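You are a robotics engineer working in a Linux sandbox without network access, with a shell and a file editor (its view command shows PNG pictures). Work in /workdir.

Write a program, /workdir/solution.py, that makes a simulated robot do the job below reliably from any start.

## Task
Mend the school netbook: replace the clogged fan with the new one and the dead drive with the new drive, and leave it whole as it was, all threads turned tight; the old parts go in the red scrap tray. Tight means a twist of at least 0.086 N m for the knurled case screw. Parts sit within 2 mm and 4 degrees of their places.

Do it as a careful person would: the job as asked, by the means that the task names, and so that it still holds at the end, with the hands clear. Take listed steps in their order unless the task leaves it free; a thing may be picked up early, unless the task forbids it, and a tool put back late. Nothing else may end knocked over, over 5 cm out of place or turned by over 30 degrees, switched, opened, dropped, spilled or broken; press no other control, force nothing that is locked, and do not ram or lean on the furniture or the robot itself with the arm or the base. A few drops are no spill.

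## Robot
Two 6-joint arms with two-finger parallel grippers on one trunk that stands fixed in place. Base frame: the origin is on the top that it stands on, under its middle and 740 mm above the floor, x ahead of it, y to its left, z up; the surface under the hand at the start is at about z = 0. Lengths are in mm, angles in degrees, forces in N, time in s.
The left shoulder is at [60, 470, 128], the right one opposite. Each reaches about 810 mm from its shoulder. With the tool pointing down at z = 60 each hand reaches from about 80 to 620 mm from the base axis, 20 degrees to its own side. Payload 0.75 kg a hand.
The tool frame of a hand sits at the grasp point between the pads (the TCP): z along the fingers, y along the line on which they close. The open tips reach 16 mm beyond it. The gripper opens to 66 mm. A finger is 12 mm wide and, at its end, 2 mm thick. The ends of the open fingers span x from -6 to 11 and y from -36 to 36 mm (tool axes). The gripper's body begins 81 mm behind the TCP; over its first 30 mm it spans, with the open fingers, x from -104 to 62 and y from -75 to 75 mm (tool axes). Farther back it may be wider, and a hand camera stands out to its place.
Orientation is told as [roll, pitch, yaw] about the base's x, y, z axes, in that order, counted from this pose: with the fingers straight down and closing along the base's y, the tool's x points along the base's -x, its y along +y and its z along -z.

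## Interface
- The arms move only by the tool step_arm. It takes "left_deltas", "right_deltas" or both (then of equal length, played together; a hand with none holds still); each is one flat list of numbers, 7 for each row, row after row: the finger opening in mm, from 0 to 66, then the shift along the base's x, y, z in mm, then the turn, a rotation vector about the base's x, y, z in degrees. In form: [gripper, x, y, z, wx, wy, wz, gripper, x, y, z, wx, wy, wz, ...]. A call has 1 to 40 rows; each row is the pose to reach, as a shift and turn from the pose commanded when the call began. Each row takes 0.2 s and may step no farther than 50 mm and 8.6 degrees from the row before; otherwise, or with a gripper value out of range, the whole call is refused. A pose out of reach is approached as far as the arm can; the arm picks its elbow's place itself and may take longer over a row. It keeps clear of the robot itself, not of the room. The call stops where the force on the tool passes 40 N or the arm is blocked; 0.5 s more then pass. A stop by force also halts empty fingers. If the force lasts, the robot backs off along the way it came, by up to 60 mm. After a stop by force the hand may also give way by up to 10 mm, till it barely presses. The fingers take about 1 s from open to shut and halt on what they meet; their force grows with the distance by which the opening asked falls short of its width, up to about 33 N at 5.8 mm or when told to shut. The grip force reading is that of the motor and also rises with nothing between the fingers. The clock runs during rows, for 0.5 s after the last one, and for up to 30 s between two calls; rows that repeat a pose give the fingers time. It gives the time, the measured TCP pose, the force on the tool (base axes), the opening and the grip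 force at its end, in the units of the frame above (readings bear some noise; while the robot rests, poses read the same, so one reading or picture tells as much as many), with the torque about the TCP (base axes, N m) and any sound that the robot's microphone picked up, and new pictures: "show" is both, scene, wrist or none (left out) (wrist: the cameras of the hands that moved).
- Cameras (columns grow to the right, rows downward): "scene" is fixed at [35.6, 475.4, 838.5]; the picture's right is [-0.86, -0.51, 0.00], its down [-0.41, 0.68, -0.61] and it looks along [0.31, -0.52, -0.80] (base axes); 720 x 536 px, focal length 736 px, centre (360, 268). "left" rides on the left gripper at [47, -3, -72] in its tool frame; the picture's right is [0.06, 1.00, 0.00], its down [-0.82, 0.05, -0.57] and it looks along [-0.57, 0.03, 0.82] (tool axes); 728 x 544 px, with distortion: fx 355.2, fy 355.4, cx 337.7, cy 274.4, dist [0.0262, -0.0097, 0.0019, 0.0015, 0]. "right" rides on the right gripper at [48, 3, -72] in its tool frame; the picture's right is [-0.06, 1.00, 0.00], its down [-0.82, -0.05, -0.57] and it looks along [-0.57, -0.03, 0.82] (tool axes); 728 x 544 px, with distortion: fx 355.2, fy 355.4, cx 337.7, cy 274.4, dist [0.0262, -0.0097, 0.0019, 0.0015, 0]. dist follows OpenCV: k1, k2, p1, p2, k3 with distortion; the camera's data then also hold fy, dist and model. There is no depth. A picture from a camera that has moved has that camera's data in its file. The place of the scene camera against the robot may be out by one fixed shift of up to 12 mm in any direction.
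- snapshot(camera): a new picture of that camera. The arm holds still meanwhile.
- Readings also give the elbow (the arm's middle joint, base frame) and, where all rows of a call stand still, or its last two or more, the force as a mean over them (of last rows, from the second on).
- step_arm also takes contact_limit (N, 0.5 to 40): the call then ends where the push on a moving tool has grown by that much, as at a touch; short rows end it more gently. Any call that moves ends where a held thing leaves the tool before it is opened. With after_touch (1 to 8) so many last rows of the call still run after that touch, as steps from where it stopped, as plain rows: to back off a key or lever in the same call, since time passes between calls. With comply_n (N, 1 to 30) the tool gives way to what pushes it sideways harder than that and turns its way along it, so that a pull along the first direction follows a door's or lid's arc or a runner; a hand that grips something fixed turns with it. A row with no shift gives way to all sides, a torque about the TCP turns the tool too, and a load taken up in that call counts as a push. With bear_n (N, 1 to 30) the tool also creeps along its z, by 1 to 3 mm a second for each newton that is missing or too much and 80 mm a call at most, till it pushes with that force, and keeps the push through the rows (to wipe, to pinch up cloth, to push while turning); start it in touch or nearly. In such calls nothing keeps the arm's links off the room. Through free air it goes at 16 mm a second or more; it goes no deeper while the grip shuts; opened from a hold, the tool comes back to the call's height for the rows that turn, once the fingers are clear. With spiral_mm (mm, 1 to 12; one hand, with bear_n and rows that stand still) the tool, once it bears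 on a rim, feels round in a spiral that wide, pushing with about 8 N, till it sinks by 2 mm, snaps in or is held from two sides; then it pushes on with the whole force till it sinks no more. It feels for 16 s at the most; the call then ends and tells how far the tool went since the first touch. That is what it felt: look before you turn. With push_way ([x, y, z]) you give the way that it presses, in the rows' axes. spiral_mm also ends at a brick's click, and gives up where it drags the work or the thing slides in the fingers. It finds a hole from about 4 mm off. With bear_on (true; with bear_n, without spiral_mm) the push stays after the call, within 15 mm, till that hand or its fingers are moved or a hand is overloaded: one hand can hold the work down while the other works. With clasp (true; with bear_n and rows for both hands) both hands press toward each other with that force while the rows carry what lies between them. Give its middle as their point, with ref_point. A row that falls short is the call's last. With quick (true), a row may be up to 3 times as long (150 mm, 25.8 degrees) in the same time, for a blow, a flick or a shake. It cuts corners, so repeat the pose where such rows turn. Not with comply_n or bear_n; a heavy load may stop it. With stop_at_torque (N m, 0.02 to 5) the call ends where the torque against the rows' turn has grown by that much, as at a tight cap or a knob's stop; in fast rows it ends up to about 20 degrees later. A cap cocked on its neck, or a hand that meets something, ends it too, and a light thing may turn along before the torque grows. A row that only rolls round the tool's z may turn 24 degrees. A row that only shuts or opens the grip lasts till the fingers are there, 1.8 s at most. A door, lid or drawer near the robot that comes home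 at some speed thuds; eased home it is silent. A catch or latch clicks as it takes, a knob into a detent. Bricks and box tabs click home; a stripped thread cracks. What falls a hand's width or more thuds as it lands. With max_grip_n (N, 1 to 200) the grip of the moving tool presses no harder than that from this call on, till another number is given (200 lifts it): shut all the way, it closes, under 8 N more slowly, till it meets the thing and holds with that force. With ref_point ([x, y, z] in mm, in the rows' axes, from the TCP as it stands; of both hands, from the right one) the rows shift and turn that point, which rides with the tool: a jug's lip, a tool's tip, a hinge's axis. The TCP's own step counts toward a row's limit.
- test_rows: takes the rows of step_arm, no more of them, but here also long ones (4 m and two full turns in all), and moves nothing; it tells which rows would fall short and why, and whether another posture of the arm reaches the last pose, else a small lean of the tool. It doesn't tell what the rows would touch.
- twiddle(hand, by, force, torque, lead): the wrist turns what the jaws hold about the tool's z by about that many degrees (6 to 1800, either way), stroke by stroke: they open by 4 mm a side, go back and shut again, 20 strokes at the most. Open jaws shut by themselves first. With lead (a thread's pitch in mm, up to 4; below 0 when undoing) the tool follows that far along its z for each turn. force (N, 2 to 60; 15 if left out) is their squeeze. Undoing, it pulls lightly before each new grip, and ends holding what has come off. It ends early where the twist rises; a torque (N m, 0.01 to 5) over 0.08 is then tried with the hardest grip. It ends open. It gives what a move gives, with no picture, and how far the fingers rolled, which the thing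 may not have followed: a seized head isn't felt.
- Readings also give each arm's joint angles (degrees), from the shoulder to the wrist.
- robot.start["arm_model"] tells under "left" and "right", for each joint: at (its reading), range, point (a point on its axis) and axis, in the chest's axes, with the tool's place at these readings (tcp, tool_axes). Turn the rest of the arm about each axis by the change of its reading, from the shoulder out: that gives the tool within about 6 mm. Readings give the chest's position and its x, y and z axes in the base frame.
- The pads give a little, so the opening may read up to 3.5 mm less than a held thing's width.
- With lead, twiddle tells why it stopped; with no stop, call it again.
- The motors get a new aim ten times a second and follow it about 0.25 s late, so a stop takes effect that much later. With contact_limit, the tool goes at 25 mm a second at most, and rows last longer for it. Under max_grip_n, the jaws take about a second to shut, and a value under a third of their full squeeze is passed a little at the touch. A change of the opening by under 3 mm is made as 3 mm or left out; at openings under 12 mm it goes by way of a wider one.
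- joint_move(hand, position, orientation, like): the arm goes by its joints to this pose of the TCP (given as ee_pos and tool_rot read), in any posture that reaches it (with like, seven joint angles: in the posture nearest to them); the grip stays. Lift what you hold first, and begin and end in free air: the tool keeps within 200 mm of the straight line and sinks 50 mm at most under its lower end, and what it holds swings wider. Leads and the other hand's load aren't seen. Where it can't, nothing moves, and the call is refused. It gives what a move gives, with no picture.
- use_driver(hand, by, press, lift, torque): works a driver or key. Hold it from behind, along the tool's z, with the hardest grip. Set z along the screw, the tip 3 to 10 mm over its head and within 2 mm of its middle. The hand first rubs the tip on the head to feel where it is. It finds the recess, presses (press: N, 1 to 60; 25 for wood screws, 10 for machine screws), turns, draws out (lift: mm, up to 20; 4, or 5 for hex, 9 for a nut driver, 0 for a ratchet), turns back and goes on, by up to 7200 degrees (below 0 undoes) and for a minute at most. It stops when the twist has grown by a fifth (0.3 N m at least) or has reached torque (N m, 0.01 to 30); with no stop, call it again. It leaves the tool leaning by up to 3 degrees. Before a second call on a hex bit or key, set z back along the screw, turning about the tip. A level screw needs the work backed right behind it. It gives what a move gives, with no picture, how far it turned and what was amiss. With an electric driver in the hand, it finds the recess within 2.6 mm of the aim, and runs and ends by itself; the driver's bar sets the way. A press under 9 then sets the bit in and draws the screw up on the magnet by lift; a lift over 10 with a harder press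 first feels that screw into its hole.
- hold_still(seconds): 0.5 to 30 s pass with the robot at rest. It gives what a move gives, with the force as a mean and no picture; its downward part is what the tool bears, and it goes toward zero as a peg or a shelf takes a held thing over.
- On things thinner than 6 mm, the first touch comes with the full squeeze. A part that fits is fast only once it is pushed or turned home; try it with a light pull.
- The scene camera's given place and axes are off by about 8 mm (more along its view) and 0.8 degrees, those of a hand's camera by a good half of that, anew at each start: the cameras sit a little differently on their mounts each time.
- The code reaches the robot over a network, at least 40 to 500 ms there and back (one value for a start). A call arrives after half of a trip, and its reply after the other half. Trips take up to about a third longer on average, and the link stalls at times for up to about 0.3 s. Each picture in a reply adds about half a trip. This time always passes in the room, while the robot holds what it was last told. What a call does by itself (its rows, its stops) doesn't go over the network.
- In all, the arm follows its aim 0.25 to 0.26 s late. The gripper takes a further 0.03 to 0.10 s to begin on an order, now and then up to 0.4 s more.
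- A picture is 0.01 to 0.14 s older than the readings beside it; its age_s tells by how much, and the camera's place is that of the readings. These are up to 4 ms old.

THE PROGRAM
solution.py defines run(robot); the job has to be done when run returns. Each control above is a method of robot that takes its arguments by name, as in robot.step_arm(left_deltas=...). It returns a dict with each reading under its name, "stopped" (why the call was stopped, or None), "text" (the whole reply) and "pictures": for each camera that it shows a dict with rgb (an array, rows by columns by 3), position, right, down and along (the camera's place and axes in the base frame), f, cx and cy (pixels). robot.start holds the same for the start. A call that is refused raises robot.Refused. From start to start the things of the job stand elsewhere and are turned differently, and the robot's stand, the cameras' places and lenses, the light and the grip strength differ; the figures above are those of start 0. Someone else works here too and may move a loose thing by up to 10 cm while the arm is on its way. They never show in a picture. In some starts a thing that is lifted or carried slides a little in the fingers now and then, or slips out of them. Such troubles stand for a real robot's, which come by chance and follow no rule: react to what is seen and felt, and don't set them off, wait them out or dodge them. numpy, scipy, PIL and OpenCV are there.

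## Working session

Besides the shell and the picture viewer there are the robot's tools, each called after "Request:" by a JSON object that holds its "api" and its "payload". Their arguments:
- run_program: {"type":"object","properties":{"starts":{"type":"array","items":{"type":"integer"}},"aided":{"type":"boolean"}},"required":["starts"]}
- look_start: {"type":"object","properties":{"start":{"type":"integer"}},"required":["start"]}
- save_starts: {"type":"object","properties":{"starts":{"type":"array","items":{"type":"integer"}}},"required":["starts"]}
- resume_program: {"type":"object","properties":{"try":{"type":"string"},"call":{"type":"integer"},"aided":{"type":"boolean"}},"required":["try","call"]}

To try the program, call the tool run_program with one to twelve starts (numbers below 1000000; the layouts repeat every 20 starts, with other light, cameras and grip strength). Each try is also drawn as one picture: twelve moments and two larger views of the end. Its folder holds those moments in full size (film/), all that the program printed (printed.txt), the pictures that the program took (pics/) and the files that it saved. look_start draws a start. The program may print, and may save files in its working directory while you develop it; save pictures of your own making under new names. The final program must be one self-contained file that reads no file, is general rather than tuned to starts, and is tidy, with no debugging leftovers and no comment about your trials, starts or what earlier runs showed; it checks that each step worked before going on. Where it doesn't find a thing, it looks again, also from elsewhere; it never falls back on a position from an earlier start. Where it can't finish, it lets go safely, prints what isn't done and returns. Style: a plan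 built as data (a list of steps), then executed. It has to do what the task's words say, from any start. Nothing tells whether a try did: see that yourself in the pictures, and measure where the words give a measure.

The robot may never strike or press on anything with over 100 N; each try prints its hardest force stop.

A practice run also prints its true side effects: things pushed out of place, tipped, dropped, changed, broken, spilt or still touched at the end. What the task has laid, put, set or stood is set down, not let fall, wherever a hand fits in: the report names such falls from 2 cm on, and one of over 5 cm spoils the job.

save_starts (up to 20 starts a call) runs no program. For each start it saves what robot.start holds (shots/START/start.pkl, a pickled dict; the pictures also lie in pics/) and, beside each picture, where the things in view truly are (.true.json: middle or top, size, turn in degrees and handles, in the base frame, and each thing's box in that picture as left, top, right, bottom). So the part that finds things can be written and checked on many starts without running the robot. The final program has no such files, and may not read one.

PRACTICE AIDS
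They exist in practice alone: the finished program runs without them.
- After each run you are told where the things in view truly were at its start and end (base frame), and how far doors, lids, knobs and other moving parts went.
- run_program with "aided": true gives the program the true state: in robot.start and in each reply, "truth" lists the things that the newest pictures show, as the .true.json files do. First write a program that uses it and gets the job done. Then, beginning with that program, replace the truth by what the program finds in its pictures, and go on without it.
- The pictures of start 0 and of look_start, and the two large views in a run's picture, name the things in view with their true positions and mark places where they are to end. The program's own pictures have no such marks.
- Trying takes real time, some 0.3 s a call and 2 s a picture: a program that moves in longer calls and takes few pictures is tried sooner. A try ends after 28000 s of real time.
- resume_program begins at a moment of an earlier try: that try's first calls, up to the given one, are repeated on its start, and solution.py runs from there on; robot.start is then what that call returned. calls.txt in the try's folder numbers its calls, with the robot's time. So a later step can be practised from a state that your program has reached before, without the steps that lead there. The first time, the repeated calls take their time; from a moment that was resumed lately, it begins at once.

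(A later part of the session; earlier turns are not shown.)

```bash
cd /workdir && sed -n 1,330p src/70_handling.py
```

```text
# ---------------------------------------------------------------- handling

HIGH, CLEAR = 87.0, 13.0
REST = {"left": (-40, 290, 150), "right": (-40, -290, 150)}


def tool_pose(tips, yaw, lean=0.0, point=FINGERTIPS):
    """The pose with the fingertips here, turned by yaw, and leaning about the line on which they close."""
    return pose(tips, turn((0, 0, yaw)) @ DOWN @ turn((0, lean, 0))) @ pose(-np.array(point))


def comfortable(hand, goal):
    """Whether the arm takes this pose clear of the trunk and its joints' ends, with a bent elbow and room to rise."""
    angles = hand.arm.posture(goal)
    from_trunk = np.linalg.norm(moved(inv(hand.arm.base) @ goal, cloud(GRIPPER_BODIES, 40))[:, :2], axis=1).min()
    return (angles is not None and from_trunk > 40 and angles[2] > max(54 - (180 - tilt(goal)) / 1.7, 42)
            and np.all((angles > hand.arm.limits[:, 0] + 9) & (angles < hand.arm.limits[:, 1] - 9))
            and hand.arm.posture(shifted(goal, z=60)) is not None)


def intrusion(bench, goal, part):
    """How deep the hand, open round a part, would reach into other things at this pose; at first with a margin."""
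    points = moved(goal, cloud(gripper_bodies(part.opening), 10))
    return (bench.ground(points, part, 1.5 if len(part.leads) < 2 else 0) - points[:, 2]).max()


def grip_for(bench, hand, part, *places):
    """The tool's pose in the part's frame that suits all these places, as central and upright as room allows."""
    def cost(choice):
        yaw, lean, offset = choice
        cramped = max(0, *(intrusion(bench, place @ grip(*choice), part) for place in places))
        return 4 * cramped + 4 * (yaw < 0) + abs(lean - 1) / 10 + np.abs(offset) @ (0.4, 0.15, 0.8)

    def grip(yaw, lean, offset):
        return tool_pose(np.add(offset, (0, 0, part.grip_height)), yaw * hand.side, np.sign(yaw) * lean)

    offsets = [(0, 0, 0)]
    if part.doubt is FALLEN:
        aside, along = (part.opening - part.width) / 2 - 1.5, part.size[1] / 7
        offsets = itertools.product((0, -aside, aside), (0, -along, along), (0, 1 + part.size[2] / 10))
    for choice in sorted(itertools.product((90, -90), range(-33, 34, 3), offsets), key=cost):
        if all(comfortable(hand, place @ grip(*choice)) for place in places):
            if cost(choice) < 36:
                note("grip", hand, part, choice, round(cost(choice), 1))
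                return grip(*choice)
            break
    part.astray = True
    raise Trouble(f"the {hand.name} hand doesn't get at the {part.name}")


def headroom(bench, hand, at):
    """How far the hand has to rise from this pose to pass over what lies there. A load is kept low."""
    if not hand.load:
        return HIGH - moved(at, FINGERTIPS)[2]
    load = moved(hand.load.place, [(0, 0, 0), *cloud(hand.load.bodies, 22)])
    points = moved(at, np.vstack([cloud(gripper_bodies(hand.width), 22), load]))
    return (np.maximum(bench.ground(points, hand.load, 12), FITTINGS_TOP) - points[:, 2]).max() + CLEAR


def pass_over(bench, hand, goal):
    """Up, across and down, with the fingertips and their load clear of all that lies on the bench."""
    pace, stations = 15 if hand.load else 30, []
    if np.linalg.norm(hand.miss(goal)[[0, 1, 5]]) > 8:
        stations = np.array([hand.at, *hand.path(hand.at, hand.angles, goal, 0.68 * pace)])
        heights = stations[:, 2, 3] + [max(0, headroom(bench, hand, at)) for at in stations]
        apart = np.linalg.norm(stations[:, None, :2, 3] - stations[None, :, :2, 3], axis=2)
        stations[:, 2, 3] = (heights - apart).max(1)
    if hand.move(*stations, goal, pace=pace, rest=2):
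        raise Trouble(f"the {hand.name} hand met something on its way")


def travel(bench, hand, goal):
    """Takes a hand to a pose over the work, once the other hand has made way."""
    if bench.working not in (None, hand):
        retire(bench, bench.working)
    bench.working = hand
    pass_over(bench, hand, goal)


def retire(bench, hand):
    pass_over(bench, hand, tool_pose(REST[hand.name], 0))
    if bench.working is hand:
        bench.working = None


def stand_clear(bench):
    for hand in bench.hands.values():
        retire(bench, hand)


def views_round(bench, centre, size=0.0):
    """Views down on a thing of some size from up to three sides, by the nearer free hand as far as it reaches."""
    hands = sorted(bench.hands.values(), key=lambda hand: np.linalg.norm(hand.arm.shoulder - centre))
    heights, stations = np.linspace(max(centre[2] + 55 + 0.55 * size, 130), 130, 3), []
    for hand, yaw in itertools.product(hands, (0, 90, -60)):
        goals = (tool_pose((*centre[:2], z), yaw * hand.side, lean if yaw > 0 else -lean)
                 for z in heights for lean in (0, 10, 20))
        stations += itertools.islice(((hand, goal) for goal in goals if not hand.load and comfortable(hand, goal)), 1)
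    for hand, goal in stations[:3]:
        if hand.grip < OPEN:
            hand.fingers(OPEN)
        travel(bench, hand, goal)
        yield bench.view(hand)


def searches(bench, last, size):
    """Views, each with a centre and a radius to search: close by, in the scene picture, then all over the table."""
    for view in views_round(bench, last, size):
        yield view, last, 115
    stand_clear(bench)
    yield bench.scene(), last, 150
    grid = np.array(list(itertools.product(range(-350, 100, 100), (-220, 0, 220), [0.0])))
    for centre in sorted(grid, key=lambda each: np.linalg.norm(each - last)):
        for view in itertools.islice(views_round(bench, centre, size), 1):
            yield view, centre, 115


def confirmed(bench, thing, first):
    """Whether two views from different sides agree on where a thing lies, which the first view has shown."""
    centre, sightings = thing.middle, [(first.camera, thing.at)]
    for view in views_round(bench, centre, thing.size.max()):
        if bench.recognise(view, thing, centre, 15):
            note("  sighted", view.hand, thing)
            for camera, at in sightings:
                if thing.alike(thing.at, at) and np.linalg.norm(difference(view.camera, camera)[3:]) > 40:
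                    return True
            sightings.append((view.camera, thing.at))
    return False


def find(bench, thing):
    """Searches for a thing that isn't where it should be. Its leads are the finds that have not led to a grip.

    After a search in vain, the next one asks for less of the outline.
    """
    lost_at, thing.astray = thing.at, True
    for view, centre, radius in searches(bench, thing.middle, thing.size.max()):
        if bench.recognise(view, thing, centre, radius):
            note("found", view.hand, thing)
            if confirmed(bench, thing, view):
                thing.astray, thing.doubt = False, FALLEN
                thing.leads.append(thing.at)
                return
            thing.put(lost_at, None)
    thing.leads, thing.sure = [], max(thing.sure - 0.05, 0.66)
    raise Trouble(f"the {thing.name} isn't found")


def spot(bench, hand, part):
    if not bench.sight(bench.look(hand), part, part.doubt):
        part.astray = True
        raise Trouble(f"the {part.name} isn't where it was")


def grasp(bench, hand, part, grip):
    """Brings the open fingers down round a part, to this pose in its frame, and shuts them."""
    def over(height):
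        span = (part.at @ grip)[:3, 1]
        return shifted(part.at @ grip, *((0, 0, 1) - span[2] * span) * height)

    above = part.top - moved(part.at @ grip, FINGERTIPS)[2]
    hand.fingers(OPEN if part.holder is bench.things["board"] else part.opening)
    travel(bench, hand, over(above + 34))
    spot(bench, hand, part)
    hand.move(over(above + 13), pace=6)
    spot(bench, hand, part)
    hand.settle(over(above + 4.5), aside=1, height=2.5)
    hand.move(over(2.5), pace=4)
    spot(bench, hand, part)
    hand.settle(part.at @ grip, height=0.9)
    miss = hand.miss(part.at @ grip)
    if np.abs(miss).max() > 2.5:
        raise Trouble(f"the fingers don't get round the {part.name}")
    hand.fingers(0)
    if abs(hand.width - part.width + 0.5) > 2.5:
        hand.fingers(part.opening)
        part.astray = True
        raise Trouble(f"the {part.name} isn't between the fingers")
    askew = to_twist(grip @ inv(hand.at) @ part.at)
    closing = np.abs(grip[:3, 1])
    part.place = inv(grip) @ from_twist(askew * np.r_[1 - closing, closing])
    part.holder, part.leads, hand.load = hand, [], part
    note("gripped", hand, part, miss, askew)


def lift_out(bench, hand, part):
    """Draws the gripped part straight up, out of its site."""
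    begin = hand.at
    goal = shifted(begin, z=max(part.site.depth + 3, 9))
    hand.drag(goal, 1, part.site.pull)
    note("lifted", hand, part, hand.miss(goal))
    if hand.miss(goal)[2] > 3:
        hand.drag(begin, -1, part.site.push)
        let_go(bench, hand, part, part.site)
        raise Trouble(f"the {part.name} doesn't come out")
    inspect(bench, hand, part, GRIPPED)


def inspect(bench, hand, part, cov=STILL):
    """Sees how the part lies in the fingers: as it did, within this spread, or has it slid or swung?"""
    view, before = bench.look(hand), part.place

    def swung(angle, cov):
        part.place = pose(FINGERTIPS, turn((0, angle, 0))) @ inv(pose(FINGERTIPS)) @ before
        return bench.fit(view, part, carried(cov, flat(0, 0, part.grip_height)))

    kept, slid = swung(0, cov), swung(0, SLID)
    fit = slid if len(slid.agreeing) > 1.15 * len(kept.agreeing) + 2 else kept
    if fit.share < 0.6:
        fits = [swung(angle, SLID) for angle in range(-80, 81, 10)]
        fit = max([fit, *(each for each in fits if each.share > 0.75)], key=lambda each: len(each.agreeing))
    part.place = hand.mount @ fit.at if fit.share > 0.55 else before
    note("in hand", hand, part, len(kept.agreeing), len(slid.agreeing), len(fit.agreeing), fit.shown, to_twist(inv(before) @ part.place))
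    return view


def locate(bench, part):
    """Finds a part if it has gone astray. A screw that has fallen over is stood up again."""
    for _ in range(4):
        if part.astray:
            find(bench, part)
        if not isinstance(part, Screw) or tilt(part.at) < 15:
            return
        turn_over(bench, part)
    raise Trouble(f"the {part.name} doesn't stand up")


def fetch(bench, hand, part, site):
    """Takes a part up, with a grip that also suits the site that it is meant for."""
    if hand.load is part:
        return
    locate(bench, part)
    if isinstance(part, Screw):
        part.put(flat(*part.at[:3, 3]), part.holder)
        part.doubt = RESTING
    grasp(bench, hand, part, grip_for(bench, hand, part, part.at, bench.where(site)))
    if isinstance(part, Screw):
        hand.move(part.at @ flat(0, 0, 0, 15) @ inv(part.place))
    lift_out(bench, hand, part)


def bring(bench, hand, part, site):
    """Carries the part to just over a site."""
    travel(bench, hand, shifted(bench.where(site), z=site.depth + 14) @ inv(part.place))
    inspect(bench, hand, part)


def sink(hand, part, place, site):
    """Lowers the part straight on to a place. Tells by how much it stays above it."""
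    goal, origin, snug = place @ inv(part.place), part.place[:3, 3], site.depth > 0
    hand.move(shifted(goal, z=site.depth + 5), pace=5)
    hand.settle(shifted(goal, z=site.depth + 3), origin, *((0.5, 1.2, 0.7, 0.5) if snug else (2, 2, 1, 2)))
    hand.drag(shifted(goal, z=-1.5), -1, site.push, 2.5, origin, not isinstance(part, Screw))
    note("down", hand, part, hand.miss(goal, origin))
    return -hand.miss(goal, origin)[2]


def release(hand):
    """Opens the fingers and rises from the load, whose place is in doubt until it is seen."""
    part, hand.load = hand.load, None
    hand.relax()
    part.put(part.at, None)
    part.astray = True
    hand.fingers(part.opening)
    hand.move(shifted(hand.at, z=28), pace=5)


def set_down(hand):
    """Lowers the hand's load until it rests on something, and lets it go."""
    if hand.load:
        hand.drag(shifted(hand.at, z=-hand.load.at[2, 3] - 3), -1, 4)
        release(hand)


def see_placed(bench, hand, part, site):
    """Sees that a part lies at a site as it should."""
    left_at, part.site, part.astray = part.at, site, True
    part.put(bench.where(site), bench.netbook if site.base == "netbook" else None)
    if not bench.sight(bench.look(hand), part, LET_GO):
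        part.put(left_at, None)
        raise Trouble(f"the {part.name} isn't seen at its site")
    off = to_twist(inv(bench.where(site)) @ part.at)
    note("let go", hand, part, off)
    if np.hypot(*off[:2]) > site.play or off[2] > 2.5 or np.linalg.norm(off[3:5]) > 3:
        raise Trouble(f"the {part.name} doesn't lie as it should")
    part.astray, part.doubt = False, RESTING


def let_go(bench, hand, part, site):
    release(hand)
    see_placed(bench, hand, part, site)


def transfer(bench, hand, part, site):
    """Takes a part to a site."""
    fetch(bench, hand, part, site)
    bring(bench, hand, part, site)
    if sink(hand, part, bench.where(site), site) > (1.2 if site.depth else 5):
        hand.relax()
        raise Trouble(f"the {part.name} doesn't go down")
    let_go(bench, hand, part, site)


def touch(bench, hand, point):
    """Sets the shut fingers on a point of the netbook."""
    place = tool_pose(point, 90 * hand.side, 24)
    hand.fingers(0)
    travel(bench, hand, shifted(place, y=20 * hand.side, z=45))
    bench.look(hand)
    hand.move(shifted(place, z=8), pace=8)
    hand.settle(shifted(place, z=5), aside=1.5, height=2, lean=2, twist=3)
    hand.drag(shifted(place, z=-2), -1, 3)
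    note("touch", hand, None, hand.miss(place))
    if np.abs(hand.miss(place)[:3]).max() > 6:
        raise Trouble(f"the {hand.name} hand doesn't get down on the netbook")


def let_up(hand):
    hand.relax()
    hand.move(shifted(hand.at, z=15), shifted(hand.at, y=20 * hand.side, z=45), pace=12)


def tip_back(bench, hand, battery):
    """Pushes a battery that has rolled on to its flange back on its foot."""
    way = np.sign(battery.at[2, 0])
    ridge = moved(battery.at, (27 * way, 0, 30))
    level = flat(*ridge - (0, 0, battery.grip_height + 8), heading(battery.at))
    battery.doubt = RESTING
```

```bash
cd /workdir && sed -n 330,650p src/70_handling.py
```

```text
    battery.doubt = RESTING
    grip = grip_for(bench, hand, battery, level @ flat(-28 * way, 0), level @ flat(28 * way, 0))
    hand.fingers(0)
    travel(bench, hand, level @ flat(-28 * way, 0, 20) @ grip)
    battery.astray = True
    hand.move(level @ flat(-28 * way, 0) @ grip, level @ flat(28 * way, 0) @ grip,
              level @ flat(20 * way, 0, 30) @ grip, pace=5)


def fetch_battery(bench, hand, helper, battery, site):
    """Takes the battery up. While it is pulled out of its catch, the helper holds the netbook down by the cover."""
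    locate(bench, battery)
    if not hand.load and abs(battery.at[2, 0]) > 0.62:
        tip_back(bench, hand, battery)
        locate(bench, battery)
    if not hand.load and np.linalg.norm((battery.at - bench.where(SITES["battery bay"]))[:3, 3]) < 10:
        try:
            touch(bench, helper, moved(bench.netbook.at, (22, 85 * helper.side, 50)))
            if helper.exert(np.array([0, 0, -18])):
                raise Trouble("the netbook isn't held down")
            bench.working = None
            fetch(bench, hand, battery, site)
        finally:
            let_up(helper)
            retire(bench, helper)
    fetch(bench, hand, battery, site)


def pull_battery(bench, hand, helper, battery, site):
    fetch_battery(bench, hand, helper, battery, site)
    transfer(bench, hand, battery, site)


def press_home(bench, hand, battery):
    """Presses on the battery's middle and, until its catch has been heard to take, harder and near each end."""
    bench.sight(bench.look(hand), battery, LET_GO)
    for y in (0, 55, -55):
        try:
            touch(bench, hand, moved(battery.at, (3, y, 30.5)))
            for force in (15, 19, 24):
                if hand.exert(np.array([0, 0, -force])) or hand.snapped:
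                    break
        finally:
            let_up(hand)
        if hand.snapped:
            return
    raise Trouble("the battery doesn't snap in")


def fit_battery(bench, hand, helper, battery, site):
    """Lowers the battery into its bay and presses it home."""
    fetch_battery(bench, hand, helper, battery, site)
    bring(bench, hand, battery, site)
    hand.snapped = False
    if sink(hand, battery, bench.where(site), site) > 8:
        hand.relax()
        raise Trouble("the battery doesn't go into its bay")
    release(hand)
    battery.put(battery.at, bench.netbook)
    press_home(bench, hand, battery)
    hand.fingers(OPEN)
    see_placed(bench, hand, battery, site)


def find_tray(bench, hand, tray):
    if tray.astray or not bench.sight(bench.look(hand), tray, RESTING):
        find(bench, tray)
        tray.put(flat(*tray.at[:2, 3], max(tray.at[2, 3], 0), heading(tray.at)), None)


def scrap(bench, hand, part, tray, site):
    """Lays an old part in the tray. If the tray is gone meanwhile, the part is put back for the search."""
    if not hand.load:
        retire(bench, hand)
        find_tray(bench, hand, tray)
    fetch(bench, hand, part, site)
    travel(bench, hand, tray.at @ flat(0, -55, 35) @ inv(part.place))
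    if not bench.sight(inspect(bench, hand, part), tray, RESTING):
        transfer(bench, hand, part, part.site)
        raise Trouble("the tray has been moved")
    note("tray", hand, tray)
    transfer(bench, hand, part, site)


# ---------------------------------------------------------------- the screws

SWING, SPARE = 160.0, 150.0
SNUG, TIGHT = 0.07, 0.095
STEEPEST = 34.0
ON_AXIS = (0, 0, TIP)


def start_screw(bench, hand, screw, site):
    """Stands a screw in its hole. A touch on the cover beside the hole tells how deep it goes in."""
    fetch(bench, hand, screw, site)
    bring(bench, hand, screw, site)
    beside = Site(site.base, shifted(site.place, 8, 0, site.depth))
    above = sink(hand, screw, bench.where(beside), beside)
    screw.put(shifted(screw.at, z=-above), hand)
    for _ in range(3):
        hand.move(shifted(hand.at, z=6), pace=3)
        inspect(bench, hand, screw)
        if sink(hand, screw, bench.where(site), site) < 1.4:
            screw.put(bench.where(site), hand)
            seen = bench.sight(bench.look(hand), screw, LEANING)
            note("lean", hand, screw, seen, round(tilt(screw.at), 1))
            if seen and tilt(screw.at) < 7:
                return let_go(bench, hand, screw, site)
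    hand.relax()
    raise Trouble(f"the {screw.name} misses its hole")


def has_room(bench, hand, goal, screw):
    return intrusion(bench, goal, screw) < -0.5 and comfortable(hand, goal)


def fallen_grips(bench, screw):
    """The grips across the head of a fallen screw, those that lean most toward its cap first.

    One that has rolled against something can only be taken from end to end.
    """
    x, y, _ = screw.at[:3, 2]
    angle = min([*LIES, tilt(screw.at)], key=lambda each: abs(each - tilt(screw.at)) + 7 * (each not in LIES))
    yaws = range(0, 360, 30) if angle > 150 else [np.degrees(np.arctan2(x, -y))]
    slants = [max(angle - lean, angle / 2) for lean in (STEEPEST, 25, 15, 0, -20)]
    grips = [(slant, tool_pose((0, 0, -0.7 if angle > 150 else -2.5), side)) for slant in slants for side in (90, -90)]
    if angle == 90:
        grips += [(slant, tool_pose((0, 2.5, -2.5), side)) for slant in (90, 105, 120) for side in (90, -90)]
        grips += [(90, tool_pose((aside, 3.85, -3.2), side, lean))
                  for aside in (0, 2, -2) for lean in (0, 8, -8, 18, -18, 30, -30) for side in (0, 180)]
    for (slant, stance), hand, yaw in itertools.product(grips, bench.hands.values(), yaws):
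        lying, grip = tipped(screw.middle, yaw, angle), pose(HEAD, turn((-slant, 0, 0))) @ stance
        if not hand.load and has_room(bench, hand, lying @ grip, screw):
            yield hand, lying, grip, slant


def in_holder(screw, slant):
    """The sites in its holder for a screw gripped at this slant; from them it drops upright."""
    angle = max(slant - STEEPEST, 0)
    stance = pose((0, 0, 2.5 + angle / 10), turn((angle, 0, 0))) @ pose((0, 0, -2.5))
    return [screw.stand._replace(place=screw.stand.place @ flat(0, 0, 0, yaw) @ stance)
            for yaw in (90, 120, 60, 150, 180, 0, 330) if angle < 25]


def in_the_open(screw, slant):
    """The open sites for a screw gripped at this slant; at the first of them its cap lies toward the left arm."""
    angle = max(slant - STEEPEST, min(tilt(screw.at), 90))
    height = 8.8 * np.sin(np.radians(angle)) + 4.5 * abs(np.cos(np.radians(angle)))
    return [site._replace(place=site.place @ tipped((0, 0, height), yaw, angle))
            for yaw in (180, 150, 210, 120, 240, 90, 270) if angle < 115
            for site in (SITES["middle of the table"], SITES["board's left end"])]


def righting(bench, screw):
    """The best way to a fallen screw's holder or, where no wrist can turn it that far, to a handier place."""
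    grips = list(fallen_grips(bench, screw))
    for sites, (hand, lying, grip, slant) in itertools.product((in_holder, in_the_open), grips):
        for site in sites(screw, slant):
            if has_room(bench, hand, bench.where(site) @ grip, screw):
                return hand, lying, grip, site
    screw.astray = True
    raise Trouble(f"no hand gets at the fallen {screw.name}")


def turn_over(bench, screw):
    hand, lying, grip, site = righting(bench, screw)
    note("turn over", hand, screw, round(tilt(lying)), to_twist(grip), to_twist(site.place))
    screw.put(lying, None)
    screw.doubt = spread((2, 2, 0.7), (0.5, 0.5, 4), pose(HEAD, lying[:3, :3].T))
    grasp(bench, hand, screw, grip)
    try:
        hand.move(shifted(hand.at, z=12), pace=4)
        inspect(bench, hand, screw, GRIPPED)
        bring(bench, hand, screw, site)
        if sink(hand, screw, bench.where(site), site) < 3:
            release(hand)
    finally:
        set_down(hand)


def over_screw(hand, screw, wrist):
    """The upright pose on a screw's head with the wrist at this angle."""
    goal = tool_pose(moved(screw.at, (0, 0, screw.grip_height)), 0, 0, ON_AXIS)
    return goal @ flat(0, 0, 0, wrist - hand.arm.spin * hand.arm.posture(goal)[5])


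def centre_on(bench, hand, screw, wrist, aside=0.9):
    """Brings the open fingers round a screw's head."""
    if abs(hand.wrist - wrist) > 6:
        hand.roll(wrist - hand.wrist)
    bench.look(hand)
    goal = over_screw(hand, screw, wrist)
    miss = hand.miss(goal, ON_AXIS)
    if np.hypot(*miss[:2]) > aside or abs(miss[2]) > 1.3 or np.hypot(*miss[3:5]) > 1:
        hand.settle(goal, ON_AXIS, height=1, lean=0.8, twist=5)
        hand.relax()
    note("on screw", hand, screw, miss)
    if np.abs(hand.miss(goal, ON_AXIS)[:3]).max() > 2.5:
        raise Trouble(f"the fingers don't get round the {screw.name}")


def spot_screw(bench, hand, screw, cov):
    """Where a screw shows in its hole."""
    view = bench.look(hand)
    fit = bench.fit(view, screw, cov)
    screw.astray = not screw.matches(view, fit)
    if screw.astray:
        raise Trouble(f"the {screw.name} isn't seen")
    return view.camera @ fit.at


def in_its_hole(bench, screw):
    """Whether a screw stands in its hole. If it was missed there, it is searched for."""
    if screw.astray:
        place = screw.place
        locate(bench, screw)
        if np.linalg.norm((screw.at - bench.where(screw.site))[:2, 3]) < 4:
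            screw.place, screw.holder = place, bench.netbook
    return screw.holder is bench.netbook


def reach_screw(bench, hand, screw, wrist):
    hand.fingers(screw.opening)
    travel(bench, hand, shifted(over_screw(hand, screw, wrist), z=40))
    for height in (16, 3):
        spot_screw(bench, hand, screw, RESTING)
        hand.move(shifted(over_screw(hand, screw, wrist), z=height), pace=6)


def set_rise(screw, rise):
    """Notes how far the screw stands out of its thread."""
    screw.place = shifted(screw.site.place, z=np.clip(rise, 0, THREAD) - THREAD)


def rise_of(screw):
    return screw.place[2, 3] - screw.site.place[2, 3] + THREAD


def seen_rise(bench, hand, screw):
    """Draws the fingers off a screw and sees how far it stands out of its thread."""
    hand.move(shifted(hand.at, z=22), pace=6)
    rise = rise_of(screw) + (spot_screw(bench, hand, screw, RISEN) - screw.at)[2, 3]
    note("rise", hand, screw, round(rise, 1))
    return rise


def back_off(hand, screw):
    hand.move(shifted(hand.at, z=22), pace=6)
    raise Trouble(f"a stroke on the {screw.name} went amiss")


def loosen(bench, hand, screw, by):
    """An anticlockwise stroke. The hand bears down lightly, so that a screw that comes free stays in its hole."""
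    centre_on(bench, hand, screw, SWING)
    hand.fingers(0)
    begin, rise = hand.at, rise_of(screw)
    stopped = hand.roll(-by, 1.5)
    if not stopped:
        set_rise(screw, rise + by / 360 * PITCH)
        goal = shifted(begin @ flat(0, 0, 0, hand.wrist - SWING), z=rise_of(screw) - rise)
        note("loose", hand, screw, hand.miss(goal, ON_AXIS))
        hand.drag(goal, -1, 3, 2, ON_AXIS, False)
    hand.relax()
    hand.fingers(screw.opening)
    if stopped:
        back_off(hand, screw)


def undo(bench, hand, screw):
    """Turns a screw out of its thread, and a little more."""
    if not in_its_hole(bench, screw):
        return
    reach_screw(bench, hand, screw, SWING)
    angle = (THREAD - rise_of(screw)) / PITCH * 360 + SPARE
    strokes = int(np.ceil(angle / (2 * SWING)))
    for _ in range(strokes):
        loosen(bench, hand, screw, angle / strokes)
    rise = seen_rise(bench, hand, screw)
    if rise < THREAD / 2:
        set_rise(screw, rise)
        raise Trouble(f"the {screw.name} is still in its thread")


def stroke(bench, hand, screw, by, pace, **options):
    """A clockwise stroke with a fresh grip. Tells whether the torque stopped it."""
    centre_on(bench, hand, screw, -SWING)
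    stopped = hand.roll(by, min(by / 360 * PITCH, rise_of(screw)), pace, screw.opening, **options)
    set_rise(screw, rise_of(screw) - (hand.wrist + SWING if stopped else by) / 360 * PITCH)
    note("stroke", hand, screw, options, round(hand.wrist + SWING), bool(stopped))
    if stopped:
        hand.fingers(screw.opening)
        if "torque" not in stopped:
            back_off(hand, screw)
    return bool(stopped)


def tighten(bench, hand, screw):
    """Runs a screw home and proves that it takes the torque asked.

    A stop may turn it back a little, so a last slow twist without one follows, as far as the pads hold.
    """
    if not in_its_hole(bench, screw):
        start_screw(bench, bench.hands["left"], screw, screw.site)
    set_rise(screw, rise_of(screw))
    reach_screw(bench, hand, screw, -SWING)
    for _ in range(16):
        by, pace = (2 * SWING, 22) if rise_of(screw) > 0.9 else (SWING, 11)
        if stroke(bench, hand, screw, by, pace, stop_at_torque=SNUG) and rise_of(screw) < 0.9:
            break
    set_rise(screw, 0)
    if not any(stroke(bench, hand, screw, 30, 11, stop_at_torque=TIGHT) for _ in range(3)):
        raise Trouble(f"the {screw.name} isn't tight")
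    stroke(bench, hand, screw, 26, 2.5)
    rise = seen_rise(bench, hand, screw)
    if rise > 2:
        set_rise(screw, rise)
        raise Trouble(f"the {screw.name} isn't down")
```

```bash
cd /workdir && tail -40 runs/045_start69/notes.txt | cut -c1-220; head -5 runs/045_start69/calls.txt | cut -c1-200
```

```text
[101] grip L66.1 right screw [ -67.3 -102.4   46.8   -0.0    0.0   -0.0] T[-68,-102,56]y146t0 (90, 27, (0, 0, 0)) 2.6
[121] gripped L16.5 right screw [ -67.0 -102.1   46.8   -0.0   -0.2    0.2] T[-68,-103,56]y145t0 [ 0.0 -0.7  0.1 -0.3  0.1 -0.1] [-0.3  0.8 -1.0  0.2  0.2 -0.2]
     drag 5.6/-3 2.8/-2 -3.0/-5
[125] lifted L16.5 right screw [ -66.1 -103.5   58.5   -0.4   -0.3   15.3] T[-67,-104,68]y160t1 [-1.3  2.1 -3.0  0.3  0.2 -0.5]
[126] in hand L16.5 right screw [ -66.0 -104.3   58.8   -0.4   -0.3   15.3] T[-66,-104,68]y160t1 20 20 20 26 [-0.0 -0.4  0.0  0.0 -0.0  0.0]
DROP right screw [-90.5 190.5  35.3]
>> stand the right screw in a holder: dropped on purpose
[131] found L65.5 right screw [ -84.9  163.1   12.1   17.1  -49.0 -116.4] T[-90,167,20]y-79t44
[133]   sighted L65.5 right screw [ -85.0  163.2   12.8   17.4  -49.6 -116.3] T[-90,167,20]y-79t44
[135]   sighted L65.5 right screw [ -86.0  163.0   11.6   28.1  -48.6 -145.6] T[-90,167,20]y-79t44
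>> stand the right screw in a holder: no hand gets at the fallen right screw
[137] found L65.5 right screw [ -85.3  162.8   12.6   23.0  -50.3 -130.4] T[-90,167,20]y-79t44
[139]   sighted L65.5 right screw [ -84.7  163.5   12.1   17.9  -48.9 -116.1] T[-90,167,20]y-79t44
[141]   sighted L65.5 right screw [ -86.1  162.9   11.6   27.8  -49.0 -145.6] T[-90,167,20]y-79t44
[141] turn over L65.5 right screw [ -86.1  162.9   11.6   27.8  -49.0 -145.6] T[-90,167,20]y-79t44 42 [   0.0    8.9   22.7  112.2 -112.2   26.9] [-89.9 190.1  14.8   0.0   0.0  90.0]
   !! [153] None stopped in row 2 (left hand): the force on the tool passed its limit at 40 N (the readings
>> stand the right screw in a holder: the fingers don't get round the right screw
[153] turn over L30.5 right screw [ -85.4  162.6   11.8   20.1  -49.3 -128.2] T[-90,167,20]y-79t44 42 [   0.0    8.9   22.7  112.2 -112.2   26.9] [-89.9 190.1  14.8   0.0   0.0  90.0]
   !! [166] None stopped in row 2 (left hand): the force on the tool passed its limit at 41 N (the readings
>> stand the right screw in a holder: the fingers don't get round the right screw
>> stand the right screw in a holder: no hand gets at the fallen right screw
[190] found R66.1 right screw [ -57.3   28.7   67.3 -167.5   -0.0    0.7] T[-68,104,52]y0t0
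[192]   sighted R66.1 right screw [ -58.3   27.1   58.4    0.1 -125.8 -128.7] T[-68,104,52]y0t0
[208] found R66.1 right screw [  84.5 -162.5   23.3  104.1    0.8    0.8] T[-68,104,52]y0t0
[212]   sighted R66.1 right screw [  84.2 -173.7   29.9  179.6   -0.0    0.9] T[-68,104,52]y0t0
>> stand the right screw in a holder: the right screw isn't found
[221] found L65.5 right screw [ -84.8  163.4   12.1   17.5  -48.6 -116.3] T[-90,167,20]y-79t44
[223]   sighted L65.5 right screw [ -85.3  162.9   12.4   22.6  -49.4 -130.7] T[-90,167,20]y-79t44
[225]   sighted L65.5 right screw [ -86.0  162.9   11.8   28.3  -49.0 -145.3] T[-90,167,20]y-79t44
>> stand the right screw in a holder: no hand gets at the fallen right screw
[227] found L65.5 right screw [ -85.3  162.7   12.6   23.0  -50.3 -130.4] T[-90,167,20]y-79t44
[229]   sighted L65.5 right screw [ -84.8  163.4   12.0   17.7  -48.2 -116.3] T[-90,167,20]y-79t44
[231]   sighted L65.5 right screw [ -86.1  163.1   11.5   28.0  -48.2 -145.7] T[-90,167,20]y-79t44
[231] turn over L65.5 right screw [ -86.1  163.1   11.5   28.0  -48.2 -145.7] T[-90,167,20]y-79t44 42 [   0.0    8.9   22.7  112.2 -112.2   26.9] [-89.9 190.1  14.8   0.0   0.0  90.0]
   !! [243] None stopped in row 2 (left hand): the force on the tool passed its limit at 40 N (the readings
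>> stand the right screw in a holder: the fingers don't get round the right screw
== 4 empty the left hand call 243 t=504.1
== 5 empty the right hand call 243 t=504.1
== 6 take the hands away call 243 t=504.1
>> Not done: stand the right screw in a holder; arm; drop again right screw; arm; drop again right screw; arm; drop again right screw
1 0.3 s snapshot
2 1.2 s snapshot
3 2.0 s snapshot
4 2.9 s snapshot
5 6.3 s step_arm
```

```bash
cd /workdir && cat src/40_arm.py
```

```text
# ---------------------------------------------------------------- the arms

JOINTS = [0, 1, 3, 4, 5, 6]
STIFFNESS = np.array([0.75, 4.6, 3.96, 0.18, 0.65, 0.18])
SCATTER = np.array([0.07, 0.08, 0.08, 0.08, 0.08, 0.15])
FINGERTIPS = (3.5, 0.0, TIP)
OPEN = 66.0


class Trouble(Exception):
    """A step did not work out."""


class Arm:
    """The joint chain as it is told, and its true form as the hand's pictures reveal it.

    The true form has a small twist at the base and at each link, and one more at the tool that
    holds only near the last picture. A Kalman filter keeps these twists.
    """

    def __init__(self, model, chest):
        frames = [chest @ pose(model["point"][0])]
        for j in JOINTS:
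            z = np.array(model["axis"][j]) / np.linalg.norm(model["axis"][j])
            x = np.cross(z, np.eye(3)[np.argmin(np.abs(z))])
            x /= np.linalg.norm(x)
            frames.append(chest @ pose(model["point"][j], np.c_[x, np.cross(z, x), z]))
        tool = chest @ pose(model["tcp"], Rotation.from_matrix(np.array(model["tool_axes"]).T).as_matrix())
        self.links = [frames[0]] + [inv(a) @ b for a, b in zip(frames, frames[1:] + [tool])]
        self.zero = np.array(model["at"])[JOINTS]
        self.limits = np.array(model["range"])[JOINTS]
        self.spin = np.sign(frames[-1][:3, 2] @ tool[:3, 2])
        self.begin(np.eye(4))

    def begin(self, base):
        """Starts the filter afresh from a rough pose of the robot's base in the bench frame."""
        self.base = base
        self.twists = np.zeros((8, 6))
        self.bends = [np.eye(4)] * 8
        sigma = np.tile([0.35, 0.35, 0.35, 0.07, 0.07, 0.07], (8, 1))
        sigma[0] = [5, 5, 3, 0.5, 0.5, 0.5]
        sigma[1:7, 5] = [0.4, 0.4, 0.4, 3, 3, 3]
        self.local = sigma[7] ** 2
        self.cov = np.diag(sigma.ravel() ** 2)
        self.cov[:6, :6] += spread((15, 15, 0), (0, 0, 2), inv(base @ self.links[0]))

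    @property
    def shoulder(self):
        return self.chain(self.zero, True)[0][:3, 3]

    def chain(self, angles, true):
        """The frames of the base, the six joints and the tool."""
        frames, at = [], self.base if true else np.eye(4)
        for k, link in enumerate(self.links):
            at = at @ link
            if 1 <= k <= 6:
                angle = np.radians(angles[k - 1] - self.zero[k - 1])
                c, s = np.cos(angle), np.sin(angle)
                at = at @ np.array([[c, -s, 0, 0], [s, c, 0, 0], [0, 0, 1, 0], [0, 0, 0, 1]])
            if true:
                at = at @ self.bends[k]
            frames.append(at)
        return frames

    def tool(self, angles, true=True):
        return self.chain(angles, true)[-1]

    def solve(self, goal, angles, true=True):
        """Joint angles near the given ones for this pose, or None."""
        angles = np.array(angles, float)
        for _ in range(40):
            frames = np.array(self.chain(angles, true))
            error = difference(goal, frames[-1])
            if np.abs(error).max() < 0.005:
                return angles
            axes, levers = frames[1:7, :3, 2], frames[-1, :3, 3] - frames[1:7, :3, 3]
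            jacobian = np.vstack([np.cross(axes, levers).T * np.pi / 180, axes.T])
            step = np.linalg.lstsq(jacobian, error, rcond=1e-4)[0]
            angles += step * min(1, 20 / np.abs(step).max())
        return None

    def posture(self, goal):
        """The joint angles with the elbow up and the wrist unflipped that give this pose, or None."""
        way = [p[:2, 3] - (self.base @ self.links[0])[:2, 3] for p in (self.tool(self.zero), goal)]
        swing = wrap(np.degrees(np.arctan2(way[1][1], way[1][0]) - np.arctan2(way[0][1], way[0][0])))
        guess = np.array([self.zero[0] + swing * self.spin, 15, 90, 0, 75, 0])
        relative = self.tool(guess)[:3, :3].T @ goal[:3, :3]
        guess[5] = self.spin * np.degrees(np.arctan2(relative[1, 0] - relative[0, 1], relative[0, 0] + relative[1, 1]))
        angles = self.solve(goal, guess)
        if angles is not None:
            angles[5] = wrap(angles[5])
        return angles

    def effect(self, angles, point):
        """Shift of a point of the tool, and turn of the tool, for a degree of each joint."""
        frames = np.array(self.chain(angles, True))
        axes, levers = frames[1:7, :3, 2], moved(frames[-1], point) - frames[1:7, :3, 3]
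        return np.vstack([np.cross(axes, levers).T * np.pi / 180, axes.T])

    def reach(self, angles):
        return np.linalg.norm(self.tool(angles, False)[:2, 3] - self.links[0][:2, 3])

    def stiction(self, angles):
        """How far each command has to lead its joint before the joint follows."""
        return np.array([0.28, 0.0016 * max(self.reach(angles), 300), 0.48, 0.12, 0.1, 0.35])

    def order(self, angles):
        """The pose to ask for so that the arm, sagging under its own weight, aims at these angles."""
        return self.tool(angles - np.array([0, 0.0022 * self.reach(angles), 0.55, 0, 0, 0]), False)

    def sensitivity(self, angles):
        frames = self.chain(angles, True)
        return np.hstack([adjoint(inv(frames[-1]) @ frame) for frame in frames])

    def doubt(self, angles):
        """Covariance of the tool's pose, in the tool's frame."""
        jacobian = self.sensitivity(angles)
        return jacobian @ self.cov @ jacobian.T

    def learn(self, angles, seen, information):
        """Takes in a sighting of the tool's pose, whose information matrix is in the tool's frame."""
        before = self.twists.ravel().copy()
        for _ in range(3):
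            jacobian = self.sensitivity(angles)
            miss = to_twist(inv(self.tool(angles)) @ seen) + jacobian @ (self.twists.ravel() - before)
            gain = self.cov @ jacobian.T @ np.linalg.solve(
                np.eye(6) + information @ jacobian @ self.cov @ jacobian.T, information)
            self.twists = (before + gain @ miss).reshape(8, 6)
            self.bends = [from_twist(twist) for twist in self.twists]
        self.cov = self.cov - gain @ jacobian @ self.cov
        self.cov = (self.cov + self.cov.T) / 2

    def fade(self, keep):
        self.twists[7] *= keep
        self.bends[7] = from_twist(self.twists[7])
        self.cov[42:] *= keep
        self.cov[:, 42:] *= keep
        self.cov[42:, 42:] += np.diag(self.local) * (1 - keep ** 2)


class Hand:
    """Moves one hand through true poses in the bench frame, making up for the joints' stiction.

    The lead is how far each joint's command lies ahead of the joint.
    """

    def __init__(self, robot, name):
        self.robot, self.name = robot, name
        self.side = 1 if name == "left" else -1
        start = robot.start
        self.arm = Arm(start["arm_model"][name], pose(start["chest position"], np.array(start["chest axes"]).T))
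        self.angles = self.arm.zero
        self.lead = np.zeros(6)
        self.grip = OPEN
        self.load = None
        self.snapped = False
        self.read(start)
        view = View(start["pictures"][name])
        self.mount = inv(self.arm.tool(self.angles, False)) @ view.told
        fingers = Fit(view, finger_outline(self.width), inv(self.mount), spread(4, 0.5, self.mount))
        if fingers.share > 0.5:
            self.mount = inv(fingers.at)

    @property
    def at(self):
        return self.arm.tool(self.angles)

    @property
    def wrist(self):
        """How far the last joint has rolled the tool, clockwise."""
        return self.angles[5] * self.arm.spin

    def read(self, reply):
        name = self.name
        self.reply = reply
        told = pose(reply[name + "_ee_pos"],
                    Rotation.from_euler("xyz", reply[name + "_tool_rot"], degrees=True).as_matrix() @ DOWN)
        coarse = np.array(reply[name + "_joint angles"])[JOINTS]
        fine = self.arm.solve(told, coarse, False)
        angles = coarse if fine is None else fine
        self.arm.fade(0.9 * np.exp(-np.abs(angles - self.angles).max() / 10))
        self.angles = angles
        self.width = reply[name + "_width"]

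    def step(self, rows, **options):
        """One call of the robot. Tells why it was stopped, if it was."""
        try:
            self.read(self.robot.step_arm(**{self.name + "_deltas": np.ravel(rows).round(4).tolist()}, **options))
        except self.robot.Refused as refusal:
            raise Trouble(f"a move of the {self.name} hand was refused: {refusal}") from refusal
        stopped = self.reply["stopped"]
        self.snapped |= "snap" in (self.reply.get("heard") or "")
        if stopped:
            self.lead = np.zeros(6)
        if self.load and (self.width < self.load.width - 5 or "left the tool" in (stopped or "")):
            part, self.load = self.load, None
            part.put(part.at, None)
            part.astray = True
            raise Trouble(f"the {part.name} slipped out of the {self.name} hand")
        return stopped

    def play(self, commands, loaded=False, **options):
        """One call through these commanded joint angles."""
        origin = self.arm.order(self.angles + self.lead)
        rows = [[self.grip, *difference(self.arm.order(command), origin)] for command in commands]
        stopped = self.step(rows, **options)
        if not stopped:
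            self.lead = commands[-1] - self.angles
        if not loaded:
            self.lead = self.free_lead()
        return stopped

    def free_lead(self):
        stiction = self.arm.stiction(self.angles)
        return np.clip(self.lead, -stiction, stiction)

    def easing(self, command):
        """Commands in short steps from the present one to this one, which is then held."""
        begin = self.angles + self.lead
        way = difference(self.arm.tool(command, False), self.arm.tool(begin, False))
        count = int(max(np.linalg.norm(way[:3]) / 12, np.linalg.norm(way[3:]) / 4)) + 1
        return [begin + (command - begin) * min(k / count, 1) for k in range(1, count + 2)]

    def path(self, at, angles, goal, pace):
        """Poses on the straight line to the goal, rolling the way that the wrist has room for."""
        relative = at[:3, :3].T @ goal[:3, :3]
        roll = np.degrees(np.arctan2(relative[1, 0] - relative[0, 1], relative[0, 0] + relative[1, 1]))
        end = self.arm.posture(goal)
        if end is not None:
            roll += 360 * np.round((end[5] - angles[5]) * self.arm.spin / 360 - roll / 360)
        lean = turn_vector(relative @ turn((0, 0, -roll)))
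        shift = goal[:3, 3] - at[:3, 3]
        count = int(np.ceil(max(np.linalg.norm(shift) / pace, np.hypot(np.linalg.norm(lean), roll) / 6.5) - 0.01))
        return [pose(at[:3, 3] + share * shift, at[:3, :3] @ turn(share * lean) @ turn((0, 0, share * roll)))
                for share in np.linspace(0, 1, max(count, 1) + 1)[1:]]

    def move(self, *goals, pace=30.0, rest=1, **options):
        """Straight lines through these poses; pace is in mm a row."""
        commands, at, angles, lead = [], self.at, self.angles, self.free_lead()
        for goal in goals:
            for at in self.path(at, angles, goal, pace):
                station = self.arm.solve(at, angles)
                if station is None:
                    raise Trouble(f"the {self.name} hand can't reach {goal[:3, 3].round()}")
                step = station - angles
                moving = np.clip(np.abs(step) / 0.1, 0, 1) ** 2
                lead = lead + (np.sign(step) * self.arm.stiction(station) - lead) * moving
                angles = station
                commands.append(station + lead)
        if np.abs(self.lead - self.free_lead()).max() > 0.3:
            commands[:1] = self.easing(commands[0])[:-1]
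        commands += commands[-1:] * rest
        while len(commands) > 40:
            if self.play(commands[:24], loaded=True):
                return self.reply["stopped"]
            commands = commands[24:]
        return self.play(commands, **options)

    def fingers(self, opening):
        self.grip = float(opening)
        self.step([[self.grip, 0, 0, 0, 0, 0, 0]] * 2)

    def relax(self):
        """Takes the leads back, so that the hand neither presses nor creeps."""
        self.play(self.easing(self.angles))

    def miss(self, goal, point=FINGERTIPS):
        """The shift of a point of the tool, and the turn, that would take the tool to the goal."""
        at = self.at
        return np.r_[moved(goal, point) - moved(at, point), difference(goal, at)[3:]]

    def nudge(self, goal, point, tolerance):
        """One small step, made with those joints that bring the most gain for their scatter."""
        effect = self.arm.effect(self.angles, point) / tolerance[:, None]
        wanted = self.miss(goal, point) / tolerance
        lead, stiction = self.free_lead(), self.arm.stiction(self.angles)
        choices = []
        for used in itertools.product((0, 1), repeat=6):
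            step = np.linalg.lstsq(effect * used, wanted, rcond=1e-6)[0] * used
            scatter = (SCATTER ** 2 + (0.1 * (np.sign(step) * stiction - lead)) ** 2) * used
            choices.append((((effect @ step - wanted) ** 2).sum() + 0.7 * (effect ** 2 @ scatter).sum(), step))
        step = min(choices[1:], key=lambda choice: choice[0])[1]
        return self.play(self.easing(self.angles + step + np.where(step != 0, np.sign(step) * stiction, 0.7 * lead)))

    def settle(self, goal, point=FINGERTIPS, aside=0.7, height=1.2, lean=1.0, twist=0.8, tries=14):
        """Corrects until a point of the tool is where it would be at the goal."""
        tolerance = np.array([aside, aside, height, lean, lean, twist])
        for count in range(tries + 1):
            miss = self.miss(goal, point) / tolerance
            worst = max(np.hypot(*miss[:2]), abs(miss[2]), np.hypot(*miss[3:5]), abs(miss[5]))
            if worst < 1 + 0.1 * max(0, count - tries / 2):
                return True
            far = np.abs(self.miss(goal, point)[:3]).max() > 6
            if count == tries or (self.move(goal, pace=10) if far else self.nudge(goal, point, tolerance)):
                return False

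    def exert(self, force):
        """Pushes with this force on what the fingertips touch; it stays so until the hand is moved."""
        lead = self.arm.effect(self.angles, FINGERTIPS)[:3].T @ force * 0.18 / np.pi / STIFFNESS
        lead += self.arm.stiction(self.angles) * np.clip(lead / 0.1, -1, 1)
        return self.play(self.easing(self.angles + lead), loaded=True)

    def push(self, goal):
        """The force that the leads give on the straight way to the goal, beyond what the joints' friction takes."""
        way = self.miss(goal)[:3]
        step = np.linalg.solve(self.arm.effect(self.angles, FINGERTIPS), np.r_[way / np.linalg.norm(way), 0, 0, 0])
        return STIFFNESS * (self.lead - np.sign(step) * self.arm.stiction(self.angles)) @ np.radians(step) * 1000

    def drag(self, goal, way, most, step=3.0, point=FINGERTIPS, steer=True):
        """Works up (way 1) or down (-1) to a goal, asking a little more each time, until it stalls against the most.

        Without steer it doesn't press sideways when it stalls.
        """
        beyond, before, snapped = shifted(goal, z=100 * way), None, self.snapped
        for _ in range(60):
            miss = self.miss(goal, point)
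            left = way * miss[2]
            if left < 0.5 or self.snapped != snapped:
                return True
            stalled = before is not None and before - left < 1
            if stalled and self.push(beyond) > most:
                break
            miss = (miss - np.clip(miss, -0.25, 0.25)) * (steer or not stalled)
            miss[2] = way * min(left, step)
            effect = self.arm.effect(self.angles, point)
            lead = self.lead
            if before is None:
                rates = np.linalg.solve(effect, [0, 0, way, 0, 0, 0])
                lead = np.clip(rates / 0.02, -1, 1) * self.arm.stiction(self.angles)
            before = left
            if self.play(self.easing(self.angles + np.linalg.solve(effect, miss) + lead), loaded=True):
                break
        return False

    def roll(self, by, advance=0.0, pace=22.0, regrip=None, **options):
        """Turns the tool clockwise about its own z while it advances along it; pace is in degrees a row.

        With regrip, the fingers are shut for the turn, then open that wide and turn back.
        """
        count = int(abs(by) / pace) + 1
        shares = np.arange(count + 1) / count
        axis = self.arm.order(self.angles + self.lead)[:3, 2]
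        rows = [[0 if regrip else self.grip, *axis * advance * share, *axis * by * share] for share in [*shares, 1]]
        if regrip:
            rows += [[regrip, *axis * advance, *axis * by * share] for share in [*shares[::-1], 0]]
        return self.step(rows, **options)
```

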